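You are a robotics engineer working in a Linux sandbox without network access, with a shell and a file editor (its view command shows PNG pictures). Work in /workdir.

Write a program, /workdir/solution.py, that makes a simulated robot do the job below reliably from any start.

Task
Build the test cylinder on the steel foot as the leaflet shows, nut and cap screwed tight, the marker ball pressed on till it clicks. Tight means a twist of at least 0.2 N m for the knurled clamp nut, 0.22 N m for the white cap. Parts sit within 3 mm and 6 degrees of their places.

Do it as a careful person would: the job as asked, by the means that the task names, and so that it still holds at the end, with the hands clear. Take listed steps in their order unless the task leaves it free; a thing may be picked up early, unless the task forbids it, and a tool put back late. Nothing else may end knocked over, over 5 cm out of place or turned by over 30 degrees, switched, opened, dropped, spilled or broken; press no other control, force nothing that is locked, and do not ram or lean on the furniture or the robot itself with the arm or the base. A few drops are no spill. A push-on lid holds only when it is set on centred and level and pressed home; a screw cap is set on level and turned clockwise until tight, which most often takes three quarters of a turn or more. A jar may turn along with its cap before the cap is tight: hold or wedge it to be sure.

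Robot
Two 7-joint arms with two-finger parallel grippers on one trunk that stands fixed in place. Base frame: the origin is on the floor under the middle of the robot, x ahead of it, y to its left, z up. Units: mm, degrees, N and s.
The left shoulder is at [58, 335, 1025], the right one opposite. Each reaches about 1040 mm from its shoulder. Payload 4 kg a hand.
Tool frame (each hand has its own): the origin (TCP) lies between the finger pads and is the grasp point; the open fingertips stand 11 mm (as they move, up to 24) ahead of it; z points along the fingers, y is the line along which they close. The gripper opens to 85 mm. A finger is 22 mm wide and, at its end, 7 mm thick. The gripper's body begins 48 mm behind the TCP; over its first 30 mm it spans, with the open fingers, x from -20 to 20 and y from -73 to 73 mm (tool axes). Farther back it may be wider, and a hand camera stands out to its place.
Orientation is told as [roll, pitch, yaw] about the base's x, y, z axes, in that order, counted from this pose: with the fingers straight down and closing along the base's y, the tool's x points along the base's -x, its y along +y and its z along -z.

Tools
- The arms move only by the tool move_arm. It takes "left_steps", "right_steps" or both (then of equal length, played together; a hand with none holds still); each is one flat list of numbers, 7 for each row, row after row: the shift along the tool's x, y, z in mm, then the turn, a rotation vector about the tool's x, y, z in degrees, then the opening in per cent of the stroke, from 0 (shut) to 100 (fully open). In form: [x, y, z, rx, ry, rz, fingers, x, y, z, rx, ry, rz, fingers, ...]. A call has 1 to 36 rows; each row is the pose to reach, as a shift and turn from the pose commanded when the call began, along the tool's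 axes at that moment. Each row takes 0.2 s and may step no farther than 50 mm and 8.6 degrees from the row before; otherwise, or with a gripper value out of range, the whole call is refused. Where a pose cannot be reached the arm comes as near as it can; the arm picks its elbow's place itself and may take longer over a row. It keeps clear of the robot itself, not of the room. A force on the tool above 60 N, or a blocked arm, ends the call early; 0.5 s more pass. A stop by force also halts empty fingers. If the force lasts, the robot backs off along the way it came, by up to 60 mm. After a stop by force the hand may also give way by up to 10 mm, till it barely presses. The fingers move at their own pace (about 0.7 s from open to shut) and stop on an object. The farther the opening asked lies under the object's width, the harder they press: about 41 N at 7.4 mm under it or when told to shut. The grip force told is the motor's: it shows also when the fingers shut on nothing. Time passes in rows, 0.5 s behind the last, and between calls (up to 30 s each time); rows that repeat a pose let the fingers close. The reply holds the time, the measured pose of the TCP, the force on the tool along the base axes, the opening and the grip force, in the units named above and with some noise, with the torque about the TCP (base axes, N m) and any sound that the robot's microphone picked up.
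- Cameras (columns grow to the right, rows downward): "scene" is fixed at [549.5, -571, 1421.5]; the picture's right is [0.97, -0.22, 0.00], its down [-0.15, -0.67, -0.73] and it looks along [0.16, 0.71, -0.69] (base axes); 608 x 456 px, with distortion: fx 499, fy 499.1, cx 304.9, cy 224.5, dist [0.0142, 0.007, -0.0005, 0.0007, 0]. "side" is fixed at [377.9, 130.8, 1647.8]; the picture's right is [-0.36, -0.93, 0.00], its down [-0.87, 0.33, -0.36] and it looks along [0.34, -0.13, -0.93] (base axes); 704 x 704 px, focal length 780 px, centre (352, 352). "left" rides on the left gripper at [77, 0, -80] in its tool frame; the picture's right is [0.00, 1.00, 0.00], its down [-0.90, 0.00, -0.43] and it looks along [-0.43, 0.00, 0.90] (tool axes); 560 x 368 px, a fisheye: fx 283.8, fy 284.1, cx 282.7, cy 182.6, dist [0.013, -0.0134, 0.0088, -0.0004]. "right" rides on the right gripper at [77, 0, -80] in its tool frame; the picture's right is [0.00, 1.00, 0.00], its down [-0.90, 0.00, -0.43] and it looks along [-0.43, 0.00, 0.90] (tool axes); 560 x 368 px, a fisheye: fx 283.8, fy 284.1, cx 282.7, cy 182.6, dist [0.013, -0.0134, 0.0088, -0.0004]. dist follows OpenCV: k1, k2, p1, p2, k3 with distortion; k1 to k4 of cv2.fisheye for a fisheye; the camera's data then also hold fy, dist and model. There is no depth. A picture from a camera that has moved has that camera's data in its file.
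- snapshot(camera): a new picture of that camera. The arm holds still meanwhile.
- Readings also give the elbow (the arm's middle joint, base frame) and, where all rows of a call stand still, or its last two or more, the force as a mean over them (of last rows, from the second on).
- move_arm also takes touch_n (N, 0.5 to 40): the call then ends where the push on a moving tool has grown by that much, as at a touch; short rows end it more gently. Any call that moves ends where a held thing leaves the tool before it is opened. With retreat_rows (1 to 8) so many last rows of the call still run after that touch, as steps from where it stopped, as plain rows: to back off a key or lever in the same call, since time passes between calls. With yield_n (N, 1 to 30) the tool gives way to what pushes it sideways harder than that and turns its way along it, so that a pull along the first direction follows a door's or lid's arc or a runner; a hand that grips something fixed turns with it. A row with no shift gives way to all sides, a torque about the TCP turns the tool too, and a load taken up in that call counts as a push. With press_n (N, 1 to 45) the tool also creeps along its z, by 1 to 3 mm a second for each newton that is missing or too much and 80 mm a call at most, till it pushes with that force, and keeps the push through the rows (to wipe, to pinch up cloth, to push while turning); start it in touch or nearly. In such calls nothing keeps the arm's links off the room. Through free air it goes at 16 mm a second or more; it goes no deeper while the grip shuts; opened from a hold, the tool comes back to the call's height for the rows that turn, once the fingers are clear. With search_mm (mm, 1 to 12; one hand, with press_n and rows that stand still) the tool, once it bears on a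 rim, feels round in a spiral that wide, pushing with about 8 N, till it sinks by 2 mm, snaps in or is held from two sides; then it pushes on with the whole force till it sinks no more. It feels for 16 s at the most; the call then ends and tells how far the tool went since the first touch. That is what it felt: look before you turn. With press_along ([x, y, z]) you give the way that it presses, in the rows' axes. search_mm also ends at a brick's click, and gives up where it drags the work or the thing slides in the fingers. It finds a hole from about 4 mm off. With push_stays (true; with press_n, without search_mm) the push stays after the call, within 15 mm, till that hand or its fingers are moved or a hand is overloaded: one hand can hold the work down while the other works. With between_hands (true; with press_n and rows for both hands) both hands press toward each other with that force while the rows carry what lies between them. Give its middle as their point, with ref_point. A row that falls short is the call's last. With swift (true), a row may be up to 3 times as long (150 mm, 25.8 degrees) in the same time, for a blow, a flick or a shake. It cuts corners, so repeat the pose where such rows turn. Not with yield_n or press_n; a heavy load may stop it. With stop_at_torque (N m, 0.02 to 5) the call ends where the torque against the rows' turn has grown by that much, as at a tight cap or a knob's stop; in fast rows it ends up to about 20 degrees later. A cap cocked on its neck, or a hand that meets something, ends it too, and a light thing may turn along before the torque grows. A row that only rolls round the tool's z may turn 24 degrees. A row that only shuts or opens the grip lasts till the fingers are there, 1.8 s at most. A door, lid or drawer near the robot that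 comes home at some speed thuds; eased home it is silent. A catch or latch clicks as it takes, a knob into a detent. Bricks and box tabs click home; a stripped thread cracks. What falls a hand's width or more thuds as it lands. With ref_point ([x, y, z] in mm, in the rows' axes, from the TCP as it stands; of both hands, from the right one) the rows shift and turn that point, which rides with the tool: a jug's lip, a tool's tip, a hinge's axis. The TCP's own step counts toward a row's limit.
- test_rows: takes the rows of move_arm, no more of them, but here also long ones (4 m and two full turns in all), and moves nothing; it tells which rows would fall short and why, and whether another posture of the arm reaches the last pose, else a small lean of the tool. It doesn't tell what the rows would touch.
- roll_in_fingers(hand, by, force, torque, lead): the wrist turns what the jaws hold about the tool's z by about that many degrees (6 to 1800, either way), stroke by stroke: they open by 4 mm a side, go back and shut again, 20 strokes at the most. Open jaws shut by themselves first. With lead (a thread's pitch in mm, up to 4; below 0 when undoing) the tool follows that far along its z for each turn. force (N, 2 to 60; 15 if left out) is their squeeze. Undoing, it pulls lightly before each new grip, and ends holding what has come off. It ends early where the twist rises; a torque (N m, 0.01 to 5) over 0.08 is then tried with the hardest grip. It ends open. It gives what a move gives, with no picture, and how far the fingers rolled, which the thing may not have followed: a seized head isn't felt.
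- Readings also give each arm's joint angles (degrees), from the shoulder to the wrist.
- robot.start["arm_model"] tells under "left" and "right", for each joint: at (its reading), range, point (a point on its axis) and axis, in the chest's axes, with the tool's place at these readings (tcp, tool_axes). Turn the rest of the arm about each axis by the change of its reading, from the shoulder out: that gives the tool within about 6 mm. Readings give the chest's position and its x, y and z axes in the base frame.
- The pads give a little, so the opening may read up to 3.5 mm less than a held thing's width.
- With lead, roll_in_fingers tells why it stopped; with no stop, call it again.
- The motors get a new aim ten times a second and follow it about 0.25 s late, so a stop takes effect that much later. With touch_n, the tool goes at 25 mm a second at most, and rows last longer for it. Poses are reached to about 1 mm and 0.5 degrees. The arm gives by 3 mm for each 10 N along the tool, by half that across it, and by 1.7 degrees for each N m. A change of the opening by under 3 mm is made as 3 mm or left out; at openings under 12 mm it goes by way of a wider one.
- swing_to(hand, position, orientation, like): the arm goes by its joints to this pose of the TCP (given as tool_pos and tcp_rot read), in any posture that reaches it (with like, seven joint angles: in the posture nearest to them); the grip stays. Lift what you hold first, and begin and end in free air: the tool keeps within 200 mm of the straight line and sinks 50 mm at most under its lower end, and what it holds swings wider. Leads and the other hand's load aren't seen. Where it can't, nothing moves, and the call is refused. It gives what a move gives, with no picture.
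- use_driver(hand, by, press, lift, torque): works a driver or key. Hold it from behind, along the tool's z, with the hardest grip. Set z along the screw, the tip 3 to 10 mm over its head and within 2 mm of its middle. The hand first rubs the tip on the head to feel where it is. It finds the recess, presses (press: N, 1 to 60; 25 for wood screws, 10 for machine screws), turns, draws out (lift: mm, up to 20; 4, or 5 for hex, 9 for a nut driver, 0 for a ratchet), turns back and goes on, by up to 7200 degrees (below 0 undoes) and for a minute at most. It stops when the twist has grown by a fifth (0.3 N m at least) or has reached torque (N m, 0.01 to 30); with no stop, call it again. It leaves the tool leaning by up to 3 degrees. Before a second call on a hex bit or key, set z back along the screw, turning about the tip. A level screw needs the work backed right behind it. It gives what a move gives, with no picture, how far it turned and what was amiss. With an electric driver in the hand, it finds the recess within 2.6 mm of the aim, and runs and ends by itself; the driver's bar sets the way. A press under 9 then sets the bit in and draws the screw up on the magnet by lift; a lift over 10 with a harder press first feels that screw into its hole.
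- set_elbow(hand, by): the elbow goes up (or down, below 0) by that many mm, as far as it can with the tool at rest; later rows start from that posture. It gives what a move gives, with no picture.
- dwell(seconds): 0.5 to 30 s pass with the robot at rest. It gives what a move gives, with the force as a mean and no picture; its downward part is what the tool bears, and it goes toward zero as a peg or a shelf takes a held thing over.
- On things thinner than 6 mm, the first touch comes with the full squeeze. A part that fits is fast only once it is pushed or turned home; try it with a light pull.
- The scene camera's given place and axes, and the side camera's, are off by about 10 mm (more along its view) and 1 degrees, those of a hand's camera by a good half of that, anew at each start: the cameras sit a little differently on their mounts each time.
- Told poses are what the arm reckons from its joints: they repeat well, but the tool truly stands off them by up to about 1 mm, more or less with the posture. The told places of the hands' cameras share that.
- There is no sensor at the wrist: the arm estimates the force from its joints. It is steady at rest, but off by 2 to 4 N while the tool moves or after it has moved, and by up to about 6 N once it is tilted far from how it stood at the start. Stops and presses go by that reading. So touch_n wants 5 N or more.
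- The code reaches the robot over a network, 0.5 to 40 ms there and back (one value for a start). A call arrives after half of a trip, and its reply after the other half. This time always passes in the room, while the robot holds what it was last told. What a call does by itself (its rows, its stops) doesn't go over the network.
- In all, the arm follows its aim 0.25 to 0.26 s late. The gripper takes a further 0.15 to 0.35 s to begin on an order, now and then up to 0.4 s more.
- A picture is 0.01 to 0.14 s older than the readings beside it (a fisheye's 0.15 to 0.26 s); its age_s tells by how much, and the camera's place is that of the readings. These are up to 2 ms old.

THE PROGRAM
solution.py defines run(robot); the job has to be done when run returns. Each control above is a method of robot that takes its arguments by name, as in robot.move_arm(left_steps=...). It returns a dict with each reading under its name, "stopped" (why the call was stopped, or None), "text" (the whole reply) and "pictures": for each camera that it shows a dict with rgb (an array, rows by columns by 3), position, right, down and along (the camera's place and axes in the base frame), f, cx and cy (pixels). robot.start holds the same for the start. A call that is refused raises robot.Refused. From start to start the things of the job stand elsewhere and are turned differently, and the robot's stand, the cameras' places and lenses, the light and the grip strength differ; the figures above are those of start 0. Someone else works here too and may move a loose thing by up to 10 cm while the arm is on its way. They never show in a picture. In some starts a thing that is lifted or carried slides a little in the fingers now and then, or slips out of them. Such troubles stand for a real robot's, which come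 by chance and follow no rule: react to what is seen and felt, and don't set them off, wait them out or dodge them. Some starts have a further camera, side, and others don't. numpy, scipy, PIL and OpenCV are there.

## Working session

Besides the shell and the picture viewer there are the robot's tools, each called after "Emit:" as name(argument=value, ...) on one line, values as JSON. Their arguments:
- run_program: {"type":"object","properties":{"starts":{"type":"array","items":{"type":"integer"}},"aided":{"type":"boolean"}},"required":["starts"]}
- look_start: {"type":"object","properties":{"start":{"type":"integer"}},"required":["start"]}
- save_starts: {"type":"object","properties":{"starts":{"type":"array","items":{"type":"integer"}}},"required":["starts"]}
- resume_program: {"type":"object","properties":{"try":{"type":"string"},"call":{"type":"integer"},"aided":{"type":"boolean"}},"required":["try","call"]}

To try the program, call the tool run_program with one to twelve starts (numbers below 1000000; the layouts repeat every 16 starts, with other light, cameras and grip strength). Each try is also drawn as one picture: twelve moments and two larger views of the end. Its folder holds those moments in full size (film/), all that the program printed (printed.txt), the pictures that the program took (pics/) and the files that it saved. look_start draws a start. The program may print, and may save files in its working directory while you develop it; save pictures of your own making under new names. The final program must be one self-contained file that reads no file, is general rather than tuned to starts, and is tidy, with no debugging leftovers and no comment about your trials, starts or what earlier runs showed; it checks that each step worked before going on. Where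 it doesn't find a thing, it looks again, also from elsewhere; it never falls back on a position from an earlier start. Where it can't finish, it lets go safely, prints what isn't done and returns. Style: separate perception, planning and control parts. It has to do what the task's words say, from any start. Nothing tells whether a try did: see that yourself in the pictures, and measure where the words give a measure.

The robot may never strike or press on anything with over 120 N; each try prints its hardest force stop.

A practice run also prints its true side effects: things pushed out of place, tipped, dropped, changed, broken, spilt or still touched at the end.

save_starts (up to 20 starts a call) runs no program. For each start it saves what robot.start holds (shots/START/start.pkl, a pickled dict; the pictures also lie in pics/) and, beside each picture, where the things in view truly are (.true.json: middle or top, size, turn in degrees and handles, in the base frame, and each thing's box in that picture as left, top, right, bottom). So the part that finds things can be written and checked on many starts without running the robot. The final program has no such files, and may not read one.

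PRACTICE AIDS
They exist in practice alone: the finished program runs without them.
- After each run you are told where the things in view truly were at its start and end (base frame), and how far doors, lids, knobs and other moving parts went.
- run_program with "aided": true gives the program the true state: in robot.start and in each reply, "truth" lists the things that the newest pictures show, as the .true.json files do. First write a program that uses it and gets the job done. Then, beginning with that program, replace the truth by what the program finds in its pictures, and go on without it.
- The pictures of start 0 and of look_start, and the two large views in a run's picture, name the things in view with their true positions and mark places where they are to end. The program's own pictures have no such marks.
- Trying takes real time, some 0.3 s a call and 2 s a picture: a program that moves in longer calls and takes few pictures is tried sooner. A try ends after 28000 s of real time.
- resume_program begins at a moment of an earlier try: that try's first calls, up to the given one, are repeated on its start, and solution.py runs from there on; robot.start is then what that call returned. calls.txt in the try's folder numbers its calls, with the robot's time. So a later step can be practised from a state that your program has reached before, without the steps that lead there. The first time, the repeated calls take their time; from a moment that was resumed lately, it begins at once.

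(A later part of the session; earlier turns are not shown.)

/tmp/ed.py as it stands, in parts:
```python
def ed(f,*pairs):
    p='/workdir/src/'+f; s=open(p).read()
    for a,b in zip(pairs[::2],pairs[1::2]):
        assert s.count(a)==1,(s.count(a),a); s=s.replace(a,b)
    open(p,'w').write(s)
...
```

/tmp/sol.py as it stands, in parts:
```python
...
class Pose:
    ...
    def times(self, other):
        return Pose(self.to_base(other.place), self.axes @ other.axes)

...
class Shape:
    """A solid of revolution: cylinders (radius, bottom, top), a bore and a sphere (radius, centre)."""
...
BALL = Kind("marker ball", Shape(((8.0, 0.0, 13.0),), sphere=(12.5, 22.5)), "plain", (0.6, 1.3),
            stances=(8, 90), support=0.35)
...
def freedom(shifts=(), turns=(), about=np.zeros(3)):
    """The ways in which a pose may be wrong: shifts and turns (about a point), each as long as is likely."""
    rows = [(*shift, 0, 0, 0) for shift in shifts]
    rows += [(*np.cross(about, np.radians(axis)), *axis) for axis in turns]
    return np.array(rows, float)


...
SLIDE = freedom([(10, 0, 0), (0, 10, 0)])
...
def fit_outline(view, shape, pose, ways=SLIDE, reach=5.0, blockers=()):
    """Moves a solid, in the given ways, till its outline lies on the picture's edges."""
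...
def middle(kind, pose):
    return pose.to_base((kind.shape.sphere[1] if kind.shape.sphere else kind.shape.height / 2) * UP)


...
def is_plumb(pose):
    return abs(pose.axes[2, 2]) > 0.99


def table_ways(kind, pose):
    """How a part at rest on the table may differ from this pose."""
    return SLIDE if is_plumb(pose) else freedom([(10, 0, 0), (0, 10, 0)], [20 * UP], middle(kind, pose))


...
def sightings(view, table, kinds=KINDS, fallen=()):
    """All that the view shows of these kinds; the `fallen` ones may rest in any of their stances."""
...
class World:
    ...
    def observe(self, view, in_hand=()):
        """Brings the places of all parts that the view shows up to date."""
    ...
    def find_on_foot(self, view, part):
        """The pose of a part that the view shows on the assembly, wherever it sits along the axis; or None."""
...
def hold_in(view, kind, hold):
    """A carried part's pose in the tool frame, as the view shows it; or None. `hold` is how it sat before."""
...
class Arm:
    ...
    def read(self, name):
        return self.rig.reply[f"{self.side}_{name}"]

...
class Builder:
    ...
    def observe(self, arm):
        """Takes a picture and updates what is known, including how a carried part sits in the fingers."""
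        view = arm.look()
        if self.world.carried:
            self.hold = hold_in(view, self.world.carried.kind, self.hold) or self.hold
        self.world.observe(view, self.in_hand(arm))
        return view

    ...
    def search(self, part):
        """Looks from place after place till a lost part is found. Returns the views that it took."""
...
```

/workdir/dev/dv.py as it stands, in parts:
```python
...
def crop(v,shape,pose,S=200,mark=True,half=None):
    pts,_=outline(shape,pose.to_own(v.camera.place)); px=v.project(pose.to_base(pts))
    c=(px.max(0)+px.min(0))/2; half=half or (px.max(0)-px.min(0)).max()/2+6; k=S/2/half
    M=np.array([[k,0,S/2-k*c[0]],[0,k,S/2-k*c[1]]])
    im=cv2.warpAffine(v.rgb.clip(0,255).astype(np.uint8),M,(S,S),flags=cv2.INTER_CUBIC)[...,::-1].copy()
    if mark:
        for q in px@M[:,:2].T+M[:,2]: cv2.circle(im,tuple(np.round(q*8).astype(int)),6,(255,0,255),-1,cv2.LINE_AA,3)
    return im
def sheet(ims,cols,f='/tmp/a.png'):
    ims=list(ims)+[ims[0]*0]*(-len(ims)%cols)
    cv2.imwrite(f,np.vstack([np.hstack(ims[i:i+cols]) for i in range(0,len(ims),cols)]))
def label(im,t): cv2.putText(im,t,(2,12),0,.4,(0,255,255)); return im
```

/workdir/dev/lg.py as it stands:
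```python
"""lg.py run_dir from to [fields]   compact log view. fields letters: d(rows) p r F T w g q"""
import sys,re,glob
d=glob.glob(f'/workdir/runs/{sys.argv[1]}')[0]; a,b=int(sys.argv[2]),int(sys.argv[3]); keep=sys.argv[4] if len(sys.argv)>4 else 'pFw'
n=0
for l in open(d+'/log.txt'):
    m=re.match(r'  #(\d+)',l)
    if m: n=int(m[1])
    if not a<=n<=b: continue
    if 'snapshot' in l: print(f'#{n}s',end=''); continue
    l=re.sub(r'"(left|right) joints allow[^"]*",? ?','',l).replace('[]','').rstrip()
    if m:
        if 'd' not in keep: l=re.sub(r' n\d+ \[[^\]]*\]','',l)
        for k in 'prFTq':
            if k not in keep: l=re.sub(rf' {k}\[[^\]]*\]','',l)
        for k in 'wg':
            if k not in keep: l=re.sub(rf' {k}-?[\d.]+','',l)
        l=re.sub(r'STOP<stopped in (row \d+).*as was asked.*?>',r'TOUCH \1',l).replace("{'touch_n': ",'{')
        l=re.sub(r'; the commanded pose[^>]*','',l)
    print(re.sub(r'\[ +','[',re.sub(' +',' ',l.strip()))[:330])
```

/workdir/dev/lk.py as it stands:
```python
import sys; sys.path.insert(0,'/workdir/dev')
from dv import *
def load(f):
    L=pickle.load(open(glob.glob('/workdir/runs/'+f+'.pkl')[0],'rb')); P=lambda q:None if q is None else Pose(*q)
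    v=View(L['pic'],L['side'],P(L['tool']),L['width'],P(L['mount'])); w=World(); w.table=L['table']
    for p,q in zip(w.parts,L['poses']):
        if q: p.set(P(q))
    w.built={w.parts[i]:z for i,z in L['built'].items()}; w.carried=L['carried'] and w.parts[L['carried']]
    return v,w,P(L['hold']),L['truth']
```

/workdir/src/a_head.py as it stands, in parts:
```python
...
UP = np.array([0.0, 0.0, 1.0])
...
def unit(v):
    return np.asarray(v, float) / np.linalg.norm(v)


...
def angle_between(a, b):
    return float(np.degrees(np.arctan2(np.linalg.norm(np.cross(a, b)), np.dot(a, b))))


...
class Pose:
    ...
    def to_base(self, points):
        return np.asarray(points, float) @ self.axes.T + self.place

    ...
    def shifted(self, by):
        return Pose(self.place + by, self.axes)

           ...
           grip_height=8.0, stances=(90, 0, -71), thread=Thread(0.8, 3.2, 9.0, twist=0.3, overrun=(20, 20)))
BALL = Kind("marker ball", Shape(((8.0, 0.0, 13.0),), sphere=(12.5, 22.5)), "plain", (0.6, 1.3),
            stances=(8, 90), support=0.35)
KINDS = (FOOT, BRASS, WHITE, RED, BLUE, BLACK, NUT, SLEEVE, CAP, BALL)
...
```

```bash
cd /workdir && cat > /tmp/t.py <<'E'
import sys; sys.path.insert(0,'/workdir/dev')
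from lk import *
import dataclasses
ims=[]
def B(r,top=13,z0=0): return Shape(((r,z0,top),),sphere=(12.5,22.5))
for f in ('014_start11/look366','014_start11/look326','014_start1/look342','014_start1/look310','014_start11/look374','014_start1/look351','014_start11/look380','014_start11/look353'):
    v,w,h,T=load(f); ball=w.parts[-1]
    if w.carried: pose=v.tool.times(hold_in(v,BALL,h) or h)
    elif ball in w.built: pose=w.find_on_foot(v,ball)
    else: w.observe(v); pose=ball.pose
    ims.append(label(crop(v,BALL.shape,pose,300,mark=False),f[4:]))
    if not w.carried and ball not in w.built:
        print(f,[(r,z0,round(fit_outline(v,B(r,13,z0),pose,table_ways(BALL,pose),2.0).support,2)) for r in (8,8.5,9,9.5) for z0 in(-1,0)])
sheet(ims,4)
E
python3 /tmp/t.py
```

```text
014_start11/look366 [(8, -1, 0.66), (8, 0, 0.66), (8.5, -1, 0.73), (8.5, 0, 0.74), (9, -1, 0.62), (9, 0, 0.7), (9.5, -1, 0.51), (9.5, 0, 0.72)]
014_start11/look326 [(8, -1, 0.76), (8, 0, 0.75), (8.5, -1, 0.78), (8.5, 0, 0.76), (9, -1, 0.77), (9, 0, 0.73), (9.5, -1, 0.68), (9.5, 0, 0.69)]
014_start1/look342 [(8, -1, 0.85), (8, 0, 0.8), (8.5, -1, 0.86), (8.5, 0, 0.86), (9, -1, 0.78), (9, 0, 0.86), (9.5, -1, 0.41), (9.5, 0, 0.35)]
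014_start1/look310 [(8, -1, 0.65), (8, 0, 0.62), (8.5, -1, 0.72), (8.5, 0, 0.68), (9, -1, 0.69), (9, 0, 0.65), (9.5, -1, 0.49), (9.5, 0, 0.38)]
```

View /tmp/a.png

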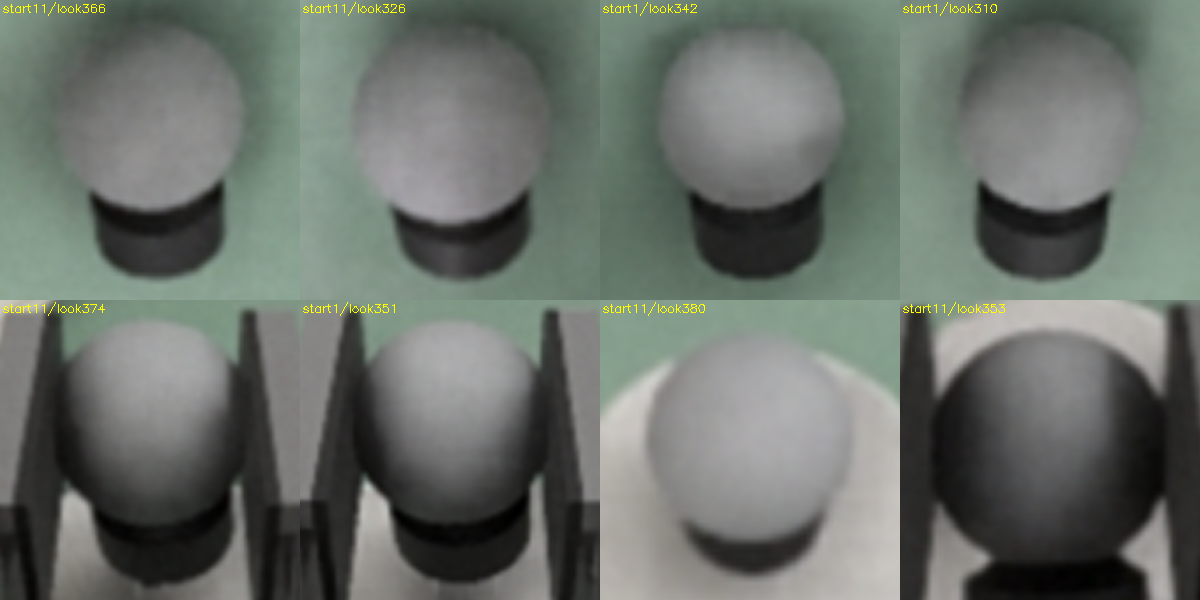

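```bash
cd /workdir && cat > /tmp/t.py <<'E'
import sys; sys.path.insert(0,'/workdir/dev')
from lk import *
def B(r,top=13,z0=0): return Shape(((r,z0,top),),sphere=(12.5,22.5))
cases=[];hand=[]
for f in sorted(glob.glob('/workdir/runs/01[04]_start*/look*.pkl')):
    L=pickle.load(open(f,'rb'))
    if len(L['built'])<9 or 10 in L['built']: continue
    v,w,h,T=load(f[14:-4]); ball=w.parts[-1]
    if w.carried is ball: hand.append((f[14:-4],v,w,h,T)); continue
    if ball.pose is None or np.linalg.norm(ball.place-v.tool.place)>130: continue
    w.observe(v)
    if ball.pose is not None and not is_plumb(ball.pose): cases.append((v,ball.pose))
print(len(cases),len(hand))
for r in (8,8.5,8.75,9,9.25):
    print(r,[round(np.mean([fit_outline(v,B(r,top),p,table_ways(BALL,p),2.0).support for v,p in cases]),3) for top in (8,9,10,11,13)])
E
python3 /tmp/t.py
```

```text
Traceback (most recent call last):
  File "/tmp/t.py", line 11, in <module>
    w.observe(v)
    ~~~~~~~~~^^^
  File "/tmp/sol.py", line 802, in observe
    self._recognise(view, sought)
    ~~~~~~~~~~~~~~~^^^^^^^^^^^^^^
  File "/tmp/sol.py", line 825, in _recognise
    best = max(seen, key=worth, default=None)
  File "/tmp/sol.py", line 822, in worth
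    is_foreign = not self.map.at(self.map.bare, sighting.place)
                     ^^^^^^^^^^^
AttributeError: 'NoneType' object has no attribute 'at'
```

```bash
cd /workdir && cat >> dev/lk.py <<'E'
class _AllBare:
    bare=None; heights='h'
    def at(s,layer,p): return True if layer is None else np.full(len(p),-np.inf)
_load=load
def load(f):
    v,w,h,T=_load(f); w.map=_AllBare(); return v,w,h,T
E
python3 /tmp/t.py
```

```text
82 20
8 [np.float64(0.279), np.float64(0.263), np.float64(0.255), np.float64(0.258), np.float64(0.287)]
8.5 [np.float64(0.28), np.float64(0.271), np.float64(0.254), np.float64(0.252), np.float64(0.286)]
8.75 [np.float64(0.265), np.float64(0.27), np.float64(0.255), np.float64(0.244), np.float64(0.287)]
9 [np.float64(0.265), np.float64(0.278), np.float64(0.277), np.float64(0.259), np.float64(0.293)]
9.25 [np.float64(0.29), np.float64(0.299), np.float64(0.291), np.float64(0.276), np.float64(0.309)]
```

```bash
cd /workdir && sed -i 's/if ball.pose is not None and not is_plumb/if ball.seen_in is v and not is_plumb/; s/round(np.mean(\(.*\)),3)/round(float(np.mean(\1)),3)/' /tmp/t.py && python3 /tmp/t.py
```

```text
26 20
8 [0.644, 0.614, 0.598, 0.603, 0.665]
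8.5 [0.639, 0.629, 0.563, 0.579, 0.672]
8.75 [0.589, 0.62, 0.562, 0.544, 0.654]
9 [0.593, 0.626, 0.619, 0.575, 0.664]
9.25 [0.657, 0.688, 0.66, 0.604, 0.698]
```

```bash
cd /workdir && cat > /tmp/t.py <<'E'
import sys; sys.path.insert(0,'/workdir/dev')
from lk import *
import dataclasses
ims=[]
def B(r,top=13,z0=0): return Shape(((r,z0,top),),sphere=(12.5,22.5))
for S in (B(9,10),B(9,12)):
  for f in ('014_start11/look326','014_start1/look342','014_start1/look351','014_start11/look380','014_start11/look345'):
    v,w,h,T=load(f); ball=w.parts[-1]
    if w.carried: pose=v.tool.times(hold_in(v,BALL,h) or h); ways=freedom([(2,0,0),(0,2,0),(0,0,2)])
    elif ball in w.built: pose=w.find_on_foot(v,ball); ways=SLIDE
    elif f.endswith('345'):
        pose=[s for s in sightings(v,w.table,[BALL])][0].guesses[BALL][1]; ways=table_ways(BALL,pose)
    else: w.observe(v); pose=ball.pose; ways=table_ways(BALL,pose)
    fit=fit_outline(v,S,pose,ways,2.0)
    ims.append(label(crop(v,S,fit.pose,260),f'{fit.support:.2f}'))
sheet(ims,5)
E
python3 /tmp/t.py
```

```text
(no output)
```

View /tmp/a.png

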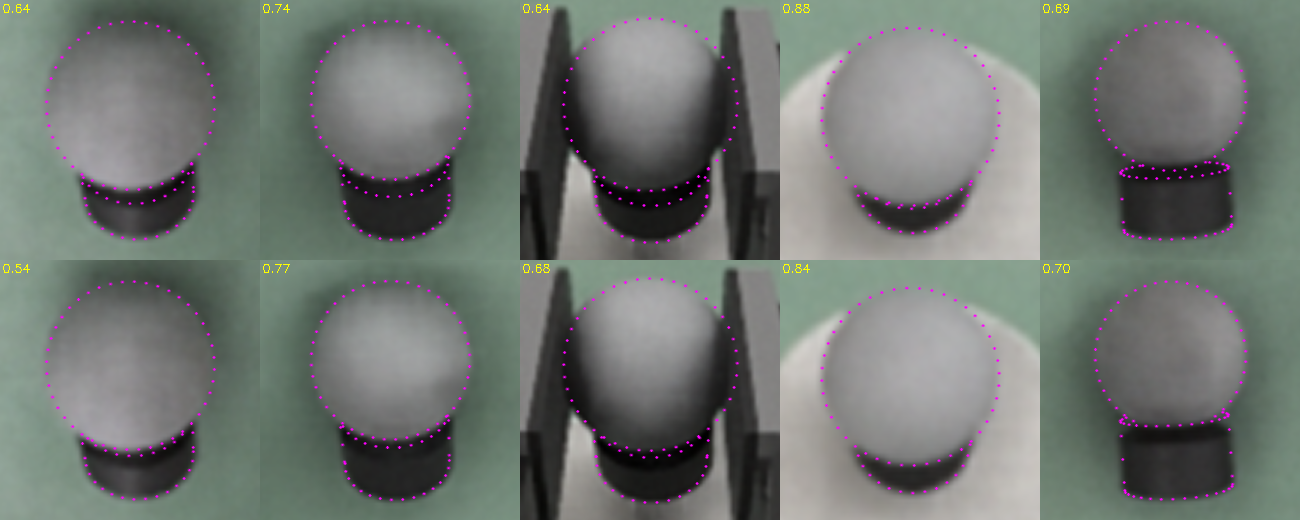

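```bash
cd /workdir && cat dev/ed.py && cat > /tmp/e.py <<'E'
import sys; sys.path.insert(0,'/workdir/dev')
from ed import *
ed('a_head.py','Shape(((8.0, 0.0, 13.0),), sphere','Shape(((9.0, 0.0, 10.0),), sphere','stances=(8, 90)','stances=(9, 90)')
E
python3 /tmp/e.py; grep -n "BALL =" -A1 src/a_head.py
cat > /tmp/t.py <<'E'
import sys; sys.path.insert(0,'/workdir/dev')
from lk import *
for f in sorted(glob.glob('/workdir/runs/01[04]_start*/look*.pkl')):
    L=pickle.load(open(f,'rb'))
    if L['carried']!=10: continue
    view,w,hold,T=load(f[14:-4]); kind=BALL
    t=[t for t in T if t['name']=='marker ball']
    if not t: continue
    t=t[0]
    x, y, z = view.tool.axes.T
    pose = view.tool.times(hold)
    sight = unit(middle(kind, pose) - view.camera.place)
    ways = freedom([6 * x, y, 6 * z], [10 * y, 10 * z,10*x], middle(kind, pose))
    slid = max((fit_outline(view, kind.shape, pose.shifted(depth * sight), ways, reach)
                for depth, reach in ((0, 4.0), (0, 16.0), (10, 16.0))), key=lambda fit: fit.support)
    still = fit_outline(view, kind.shape, pose, freedom([2 * np.cross(y, sight), y, 0.1 * sight],[6*y,6*sight],middle(kind,pose)), 4.0)
    E=lambda p:f'{(p.to_base(17.5*UP)-t["centre"])@sight:5.1f} tilt{angle_between(p.axes[:,2],UP)-t["tilt"]:5.1f}'
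    print(f[14:-4],'prior',E(pose),'| still',E(still.pose),f'{still.support:.2f}','| slid',E(slid.pose),f'{slid.support:.2f}', 'dtilt %.1f %.1f'%(angle_between(still.pose.axes[:,2],pose.axes[:,2]),angle_between(slid.pose.axes[:,2],pose.axes[:,2])))
E
python3 /tmp/t.py
```

```text
def ed(f,*pairs):
    p='/workdir/src/'+f; s=open(p).read()
    for a,b in zip(pairs[::2],pairs[1::2]):
        assert s.count(a)==1,(s.count(a),a); s=s.replace(a,b)
    open(p,'w').write(s)
def sub(f,start,end,new):
    p='/workdir/src/'+f; s=open(p).read(); assert s.count(start)==1,(s.count(start),start); i=s.index(start); j=s.index(end,i+len(start)) if end else len(s)
    open(p,'w').write(s[:i]+new+s[j:])
165:BALL = Kind("marker ball", Shape(((9.0, 0.0, 10.0),), sphere=(12.5, 22.5)), "plain", (0.6, 1.3),
166-            stances=(9, 90), support=0.35)
010_start0/look305 prior   1.3 tilt  0.1 | still   1.7 tilt -1.4 0.60 | slid  -0.5 tilt -1.3 0.77 dtilt 1.6 2.7
010_start0/look308 prior   1.2 tilt -3.8 | still   1.6 tilt -1.8 0.40 | slid   0.3 tilt -0.8 0.67 dtilt 2.3 3.0
010_start3/look351 prior   1.2 tilt  0.0 | still   2.8 tilt -2.8 0.21 | slid  11.4 tilt  2.3 0.36 dtilt 3.5 2.3
010_start3/look354 prior   1.0 tilt -3.7 | still   1.1 tilt -1.8 0.25 | slid  -0.3 tilt -0.8 0.53 dtilt 2.5 3.5
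014_start1/look315 prior   0.9 tilt  0.1 | still   0.8 tilt  0.1 0.46 | slid   3.8 tilt  0.1 0.27 dtilt 3.1 4.9
014_start1/look318 prior  -3.1 tilt -4.8 | still  -3.1 tilt -1.8 0.33 | slid   8.9 tilt  1.1 0.16 dtilt 3.0 5.9
014_start1/look348 prior   1.1 tilt  1.1 | still   1.4 tilt -0.1 0.72 | slid   0.8 tilt -1.9 0.61 dtilt 1.8 3.1
014_start1/look351 prior   0.4 tilt -2.8 | still   1.5 tilt  0.8 0.31 | slid   1.3 tilt  3.6 0.33 dtilt 4.0 6.8
014_start11/look307 prior   2.4 tilt  0.7 | still   2.4 tilt  0.5 0.61 | slid  11.9 tilt  0.6 0.69 dtilt 1.7 1.9
014_start11/look310 prior   1.6 tilt -3.7 | still   1.9 tilt -2.2 0.14 | slid  11.0 tilt -1.4 0.68 dtilt 1.8 2.3
014_start11/look331 prior   2.9 tilt  5.0 | still   4.6 tilt  1.9 0.21 | slid   6.5 tilt  5.5 0.10 dtilt 3.3 5.3
014_start11/look334 prior   3.2 tilt -6.8 | still   4.2 tilt -3.9 0.43 | slid   5.6 tilt -2.4 0.32 dtilt 3.2 4.7
014_start11/look350 prior  -4.4 tilt-80.5 | still  -4.4 tilt-80.5 0.40 | slid  -5.6 tilt-80.3 0.76 dtilt 0.0 1.0
014_start11/look353 prior   3.9 tilt-80.8 | still   4.0 tilt-80.8 0.85 | slid   5.7 tilt-80.9 0.89 dtilt 0.1 0.3
014_start11/look371 prior   0.3 tilt -0.3 | still   0.6 tilt -1.2 0.66 | slid  -0.0 tilt -2.5 0.52 dtilt 2.1 2.8
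014_start11/look374 prior   0.9 tilt -3.9 | still   0.6 tilt -1.3 0.12 | slid   1.1 tilt  1.2 0.44 dtilt 2.8 5.2
014_start2/look355 prior   0.4 tilt -0.1 | still   1.9 tilt -3.2 0.36 | slid   1.7 tilt -5.3 0.53 dtilt 3.3 5.2
014_start2/look358 prior   0.4 tilt -3.9 | still   0.3 tilt -1.2 0.29 | slid   8.2 tilt -1.7 0.43 dtilt 2.8 2.3
014_start5/look324 prior  -0.0 tilt -0.8 | still   0.2 tilt -0.2 0.73 | slid  12.7 tilt  0.8 0.42 dtilt 2.1 3.7
014_start5/look327 prior   0.8 tilt -3.8 | still   0.7 tilt -2.3 0.59 | slid   2.3 tilt  0.1 0.69 dtilt 1.9 4.2
```

```bash
cd /workdir && cat > /tmp/t.py <<'E'
import sys; sys.path.insert(0,'/workdir/dev')
from lk import *
ims=[]
for f in ('010_start3/look351','014_start1/look315','014_start11/look307','014_start11/look310','014_start11/look374','014_start2/look358'):
    view,w,hold,T=load(f); kind=BALL
    x, y, z = view.tool.axes.T
    pose = view.tool.times(hold)
    sight = unit(middle(kind, pose) - view.camera.place)
    still = fit_outline(view, kind.shape, pose, freedom([2 * np.cross(y, sight), y, 0.1 * sight],[6*y,6*sight],middle(kind,pose)), 4.0)
    view.rgb=view.rgb.copy(); view.rgb[view.hidden>0,2]+=50
    ims.append(label(crop(view,BALL.shape,pose,220),f[4:]))
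    ims.append(label(crop(view,BALL.shape,still.pose,220),f'{still.support:.2f}'))
sheet(ims[::2]+ims[1::2],6)
E
python3 /tmp/t.py
```

```text
(no output)
```

View /tmp/a.png

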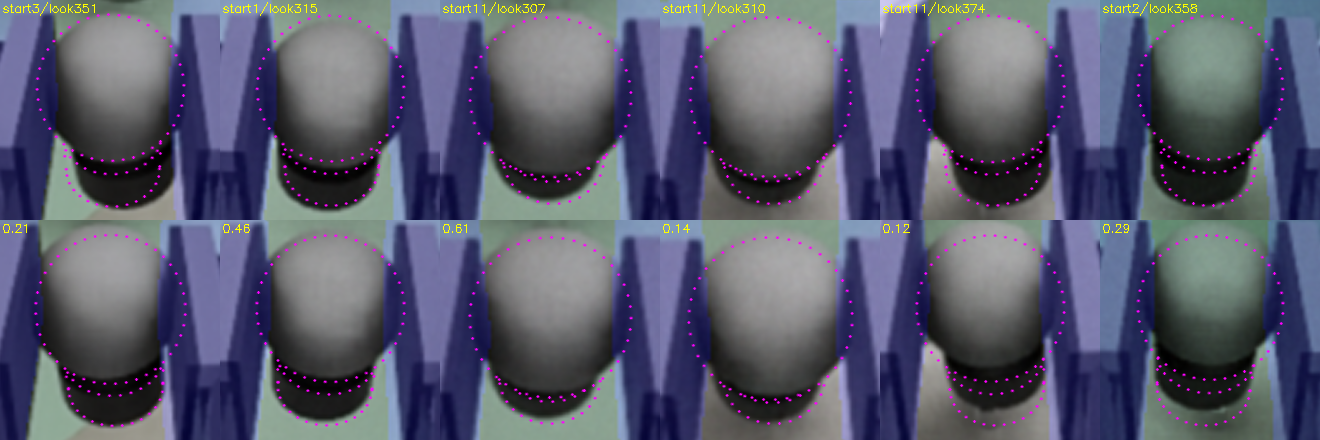

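```bash
cd /workdir && python3 dev/lg.py 014_start2 56 92 prF | cut -c1-200; python3 dev/lg.py 014_start5 62 78 prF | cut -c1-200
```

```text
#56 t=82.7 | l p[753.8,139.9,866.2] r[-0.1,45.0,133.8] F[0.1,0.4,-0.3]
#57sobserve 0.0s red:[760.8 134.1 747. ] err[-0.2 1.1 0. ]
#58 t=84.1 | l p[755.5,140.3,802.0] r[-0.1,45.1,133.9] F[0.2,0.0,0.0]
#59sobserve 0.0s red:[759.9 133.9 747. ] err[-1.1 0.9 0. ]
#60 t=86.3 {8.0} | l p[754.5,139.5,766.1] r[0.0,45.1,134.0] F[-0.7,-0.1,0.9]
#61 t=88.0 | l p[754.5,139.7,766.3] r[0.0,45.1,133.9] F[-0.8,0.1,0.8]
#62 t=88.9 | l p[753.4,139.3,825.7] r[-0.1,44.9,133.9] F[0.7,-0.3,-0.6]
>line_up red damper
>outline_of left
#63 t=92.8 | l p[574.3,390.9,938.9] r[0.1,44.8,-155.4] F[-0.5,0.4,-0.7]
#64shold_in d[0.6 0.4 0.5] a0.0 [582.2 394. 919.6] err[0.2 0. 0.6]
observe 0.0s steel:[674.4 436.1 816.5] err[0.4 0.1 -0.5]
#65 t=94.4 | l p[666.3,434.0,938.9] r[0.1,44.8,-155.4] F[-0.4,-0.1,-0.6]
#66 t=95.6 | l p[666.6,432.5,927.3] r[0.2,45.3,-155.3] F[1.1,0.9,0.3]
#67shold_in d[0.1 -0.1 0.1] a0.0 [674.8 435.9 908.1] err[0.8 -0.1 0.1]
sight_past [2.3 0.6 0. ] [676.7 436.7 816.5] err[2.7 0.7 -0.5]
>lower red damper
#68 t=96.4 | l p[668.3,433.5,927.2] r[0.2,45.3,-155.3] F[0.7,0.2,-0.2]
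#69 t=98.6 {7.0} | l p[668.5,433.1,899.2] r[0.3,45.4,-155.2] F[-2.5,-0.8,0.7] TOUCH row 8
#70 t=99.3 | l p[669.1,432.7,904.4] r[0.3,44.9,-155.3] F[-1.9,-0.7,0.0]
#71 t=100.1 | l p[669.6,434.0,904.8] r[0.3,44.9,-155.3] F[-1.6,-1.0,-0.7]
#72 t=101.3 {7.0} | l p[669.2,433.9,899.7] r[0.2,45.0,-155.3] F[-1.7,-1.2,-0.4] TOUCH row 3
#73 t=102.0 | l p[669.3,434.1,904.0] r[0.2,45.1,-155.3] F[-1.0,-0.2,-0.4]
#74 t=102.8 | l p[668.0,432.8,904.5] r[0.2,45.1,-155.2] F[-0.5,-0.2,-0.1]
#75 t=104.1 {7.0} | l p[668.5,432.5,898.7] r[0.2,45.0,-155.3] F[1.1,-0.2,-0.8] TOUCH row 4
#76 t=104.8 | l p[668.2,432.8,904.4] r[0.2,45.1,-155.2] F[-0.9,-0.7,0.1]
#77 t=105.6 | l p[668.5,433.9,903.6] r[0.2,45.0,-155.3] F[-2.0,-1.5,-0.8]
#78 t=106.9 {7.0} | l p[668.6,434.4,898.1] r[0.2,45.3,-155.3] F[-1.0,-1.2,0.5] TOUCH row 4
#79 t=107.7 | l p[668.6,434.4,902.7] r[0.1,45.3,-155.3] F[-0.1,-0.6,-0.8]
#80 t=108.4 | l p[668.7,432.8,903.1] r[0.1,45.3,-155.3] F[0.2,-0.4,-0.2]
#81 t=109.7 {7.0} | l p[668.6,433.1,897.5] r[0.1,45.2,-155.4] F[-0.2,0.4,-1.2] TOUCH row 4
#82 t=110.5 | l p[668.4,432.3,903.0] r[0.1,45.3,-155.3] F[1.2,-0.5,-1.8]
#83 t=111.2 | l p[668.0,433.4,903.1] r[0.2,45.3,-155.3] F[1.4,-0.8,-1.6]
#84 t=115.0 {7.0} | l p[666.6,433.7,836.3] r[-0.3,45.2,-156.0] F[-1.8,-1.3,-0.9] TOUCH row 16
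#85 t=115.7 | l p[667.0,433.7,841.9] r[-0.2,45.3,-156.0] F[-2.0,-1.7,0.1]
#86 t=116.5 | l p[669.1,433.4,842.0] r[-0.3,44.9,-155.7] F[-2.2,-1.3,0.4]
#87 t=118.1 {7.0} | l p[668.5,433.5,828.2] r[-0.1,45.2,-155.5] F[-1.6,-1.5,-1.0] TOUCH row 5
>release
#88 t=119.2 | l p[669.9,432.9,828.1] r[-0.1,45.2,-155.5] F[0.0,-1.5,-1.1]
>outline_of left
#89 t=120.9 | l p[669.6,432.9,950.0] r[0.0,44.9,-155.5] F[0.0,-0.2,-0.3]
>inspect red damper
>outline_of left
#90 t=122.0 | l p[607.9,406.1,933.8] r[0.0,45.0,-155.4] F[0.4,0.0,1.1]
#91sobserve 0.0s steel:[675.3 437.1 816.5] err[0.3 0.1 -0.5] white:[594.7 424.6 755. ] err[0.7 0.6 0. ]
find_on_foot 0.1s over seat -1.6 [675.2 437.3 806.4] err[0.2 0.3 -1.6]
>let_go
>mount blue logger
>pick blue logger
>approach blue logger
>grasp_on blue logger
>outline_of left
#92 t=124.3 | l p[763.0,325.0,865.0] r[-0.2,45.1,179.2] F[0.5,-0.3,-0.5]
#62 t=81.0 | r p[603.9,-133.5,825.7] r[-0.1,45.0,-159.9] F[-0.1,0.8,0.0]
>line_up red damper
>outline_of right
#63 t=82.7 | r p[592.3,-0.2,939.5] r[-0.1,44.9,-148.2] F[0.9,0.8,0.8]
#64shold_in d[0.3 -0.8 0.3] a0.0 [599.4 5.2 920.2] err[-0.6 0.2 0.2]
observe 0.1s steel:[686.2 58.9 816.5] err[-0.8 0.9 -0.5]
#65 t=84.4 | r p[679.9,54.1,939.4] r[-0.1,44.9,-148.2] F[0.0,1.2,-0.1]
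#66 t=85.7 | r p[679.4,53.4,927.2] r[-0.1,44.9,-148.2] F[-1.0,1.4,0.8]
#67shold_in d[-0.1 0.1 -0.1] a0.0 [686.4 58.6 907.9] err[-0.6 0.6 -0.1]
sight_past [0.5 -0.1 0. ] [686.6 58.8 816.5] err[-0.4 0.8 -0.5]
>lower red damper
#68 t=86.5 | r p[679.3,53.5,927.4] r[-0.1,44.9,-148.2] F[-0.9,1.3,0.7]
#69 t=88.7 {7.0} | r p[679.5,53.8,898.5] r[0.0,45.4,-148.1] F[-0.2,0.9,0.4] TOUCH row 9
#70 t=89.5 | r p[679.8,53.7,904.0] r[0.1,45.4,-148.1] F[0.8,1.4,-0.9]
#71 t=90.2 | r p[680.5,54.2,903.9] r[0.1,45.4,-148.1] F[0.0,1.0,-1.1]
#72 t=91.5 {7.0} | r p[680.9,54.3,900.0] r[0.1,45.4,-148.1] F[-0.4,0.6,2.1] TOUCH row 4
#73 t=92.2 | r p[680.7,54.3,903.8] r[0.1,45.4,-148.1] F[0.1,1.5,-0.7]
#74 t=92.9 | r p[678.8,53.3,904.0] r[-0.1,44.9,-147.7] F[-0.4,1.5,0.9]
#75 t=97.1 {7.0} | r p[679.3,53.4,827.7] r[0.0,45.1,-147.6] F[-0.3,1.1,2.1] TOUCH row 18
>release
#76 t=98.2 | r p[678.5,53.2,827.4] r[0.0,45.1,-148.1] F[0.2,1.4,1.2]
>outline_of right
#77 t=99.8 | r p[678.5,53.1,948.8] r[0.0,45.0,-148.1] F[-0.2,1.5,-0.3]
>inspect red damper
>outline_of right
#78 t=100.9 | r p[622.9,19.4,934.0] r[0.0,45.2,-148.2] F[0.5,1.2,1.0]
```

```bash
cd /workdir && python3 dev/lg.py 014_start5 234 258 pw | cut -c1-200 | grep -v outline_of; python3 dev/lg.py 014_start2 292 306 pq | cut -c1-200| grep -v outline_of
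```

```text
#234sobserve 0.0s steel:[685.7 59.6 816.5] err[-1.3 0.6 -0.5]
find_on_foot 0.1s over seat -0.3 [685.7 59.5 825.7] err[-1.3 0.5 -0.3]
>let_go
>mount white cap
>pick white cap
>approach white cap
>grasp_on white cap
#235 t=405.3 | r p[830.0,-79.2,870.5] w70.8
#236sobserve 0.0s white:[836.4 -77.2 755. ] err[-1.6 0.8 -0. ]
#237 t=406.7 | r p[829.5,-79.6,805.7] w70.8
#238sobserve 0.0s white:[836.6 -77.5 755. ] err[-1.4 0.5 -0. ]
#239 t=408.9 {8.0} | r p[830.2,-80.1,770.1] w70.8
#240 t=410.5 | r p[830.1,-80.1,770.3] w51.1
#241 t=411.6 | r p[830.0,-79.8,830.5] w40.0 STOP<stopped in row 2 (right hand): the held thing left the tool>
#242 t=412.7 | r p[830.0,-79.7,830.4] w0.0
<pick TROUBLE the part slipped from the right hand
>note_fall
<mount TROUBLE the part slipped from the right hand
>let_go
>mount white cap
>pick white cap
>approach white cap
#243 t=414.5 | r p[675.0,-130.5,974.6] w85.2
#244sobserve 0.4s steel:[685.7 60.3 816.5] err[-1.3 1.3 -0.5] white:[839. -75.8 755. ] err[-1. 1.2 -0. ] MOVED
>grasp_on white cap
#245 t=416.7 | r p[832.7,-77.1,871.2] w70.0
#246sobserve 0.1s white:[839.4 -75.8 755. ] err[-0.6 1.2 -0. ] MOVED
>grasp_on white cap
#247 t=417.9 | r p[833.0,-78.3,871.0] w70.0
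#248sobserve 0.0s white:[839.2 -75.7 755. ] err[-0.8 1.3 -0. ]
#249 t=419.3 | r p[832.8,-78.3,805.9] w70.0
#250sobserve 0.0s white:[839. -76. 755.] err[-1. 1. -0.]
#251 t=421.5 {8.0} | r p[832.8,-78.3,770.6] w70.0
#252 t=423.3 | r p[832.5,-78.5,770.3] w50.8
#253 t=424.2 | r p[832.7,-78.5,830.0] w50.8
>line_up white cap
#254 t=426.8 | r p[592.4,1.4,944.1] w50.8
#255shold_in d[0.2 -0.5 0.2] a0.0 [598.2 5.7 928.8] err[-0.8 -0.3 -0.2]
observe 0.0s steel:[685.3 59.5 816.5] err[-1.7 0.5 -0.5]
#256 t=428.4 | r p[679.4,55.6,944.4] w50.8
#257 t=429.7 | r p[679.5,55.4,932.3] w50.8
#258shold_in d[-0. 0.1 0. ] a0.0 [685.4 59.5 917. ] err[-0.6 0.5 -0. ]
>lower white cap
#292sobserve 0.0s steel:[677.4 436.6 816.5] err[0.4 0.6 -0.5]
find_on_foot 0.0s over seat 1.5 [677.7 436.5 903.5] err[0.7 0.5 -1.5]
>tighten white cap
>hold_foot right
>park left
#293 t=510.7 | l p[464.3,614.7,1000.2] q[-53 23 -25 90 -168 -59 170]
#294 t=512.2 | l p[531.2,661.8,1129.4] q[-69 28 -58 73 -148 -68 158]
#295 t=522.8 swing_to{'hand': 'left', 'position': [530.900182474032, 661.472256822532, 1129.5872668544475], 'orientation': [3.2904824118083187e-07, 24.970000000000585, -145.00113925166613], 'like': [-
#296 t=524.2 | l p[465.2,615.9,1000.0] q[-33 21 2 91 -1 58 1]
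#297 t=530.6 | r p[650.8,403.0,961.5] q[51 63 0 48 -6 7 6]
#298sobserve 0.0s steel:[676.6 434.5 816.5] err[-0.4 -1.5 -0.5]
#299 t=532.0 | r p[661.8,415.8,882.2] q[51 72 0 43 -6 3 6]
#300 t=533.4 | r p[661.7,416.2,802.4] q[50 79 -2 41 -5 -2 7]
#301 t=534.3 | r p[671.1,428.8,791.8] q[51 83 -1 32 -6 2 6]
#302 t=536.0 {8.0} | r p[671.8,429.2,762.9] q[51 87 -1 30 -5 2 6]
#303 t=537.9 | r p[671.5,429.2,762.7] q[51 87 -1 30 -5 2 6]
>straddle white cap
#304 t=540.2 | l p[676.8,434.3,969.3] q[-12 48 -6 47 4 85 -2] | r n0 p[671.5,429.2,762.7] q[51 87 -1 30 -5 2 6]
#305sobserve 0.0s steel:[678.5 436.7 816.5] err[1.5 0.7 -0.5] marker:[643.9 160.2 751.8] err[1.9 2.2 -0.2] MOVED
#306 t=541.5 | l p[678.6,436.8,938.9] q[-12 49 -6 50 5 81 -2] | r n0 p[671.5,429.2,762.7] q[51 87 -1 30 -5 2 6]
```

```bash
cd /workdir && cat > dev/sp.py <<'E'
import sys,glob,re,numpy as np
rows=[]
for d in sorted(glob.glob('/workdir/runs/'+sys.argv[1])):
    L=open(d+'/log.txt').read().split('\n'); o=[]
    for i,l in enumerate(L):
        m=re.search(r'sight_past \[([^\]]*)\] \[[^\]]*\](?: err\[([^\]]*)\])?',l)
        if m:
            s=np.array(m[1].split(),float)[:2]; h=re.search(r'err\[([^\]]*)\]',L[i-1]); name=L[i+1].split()[1][:3]
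            o.append(f'{name}{np.round(s,1)}'.replace('  ',' '))
            if h and m[2]: 
                rel=np.array(h[1].split(),float)[:2]-np.array(m[2].split(),float)[:2]; rows.append((np.linalg.norm(rel+s),np.linalg.norm(rel)))
    print(d[-10:],' '.join(o))
if rows: r=np.array(rows); print(len(r),'rms before/after',np.sqrt((r**2).mean(0)).round(2),'max',r.max(0).round(1))
E
python3 dev/sp.py '01[04]*'
```

```text
010_start0 bra[-1.4 0.2] whi[-0.8 -0.2] red[ 0.3 -0.5] blu[-0.8 0.4] bla[-0.8 1.2] bra[-1.1 -0.1] knu[ 0.5 -0.5] woo[-0.4 -0.7]
010_start1 bra[0. 0.] whi[0. 0.] red[0.1 0.4] blu[-0.2 0.3] bla[-0.8 0. ] bra[-0.3 -0.5] knu[-0.7 -0.2]
010_start3 bra[-0.7 -1.2] whi[-0.3 -0.9] red[-0.9 -0.6] blu[0. 0.] bla[-0.5 0.1] bra[-0.4 -0.9] knu[-0.9 -0.8] woo[-1.7 0.6]
010_start4 bra[-0.7 0.9] whi[-0.1 0. ] red[ 0. -0.1] blu[0.4 0.4] bla[-0.1 0.4] bra[0.1 0. ] bra[-0.2 0.9] bra[-0.5 0.7] bra[0.5 0. ] bra[-0.4 0.5] bra[0.3 0.2]
014_start1 bra[0. 0.] whi[0.2 0.2] red[0. 0.] blu[0. 0.] bla[-0.8 0.2] bra[-0.9 0.7] knu[-0.7 -0.2] woo[-0.4 -1.9]
14_start11 bra[-1.6 -0.4] whi[-0.4 0.3] red[-0.1 0.5] blu[-0.6 -0.9] bla[-0.2 -0.5] bra[-0.2 -1. ] knu[-0.3 -0.5] woo[-0.7 -0.7]
014_start2 bra[-0.9 -0.4] whi[-0.5 0.9] red[2.3 0.6] blu[ 0.9 -0.4] bla[-0.6 0. ] bra[-0.5 -0.5] knu[-0.6 0.5] woo[-1.7 0. ]
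014_start5 bra[-0.8 -0.5] whi[0.2 0.1] red[ 0.5 -0.1] blu[-1.1 -0.6] bla[-0.7 -0.9] bra[0.8 0. ] knu[-0.7 0.3] woo[-1.3 -1. ]
66 rms before/after [1.06 0.93] max [2.4 2.1]
```

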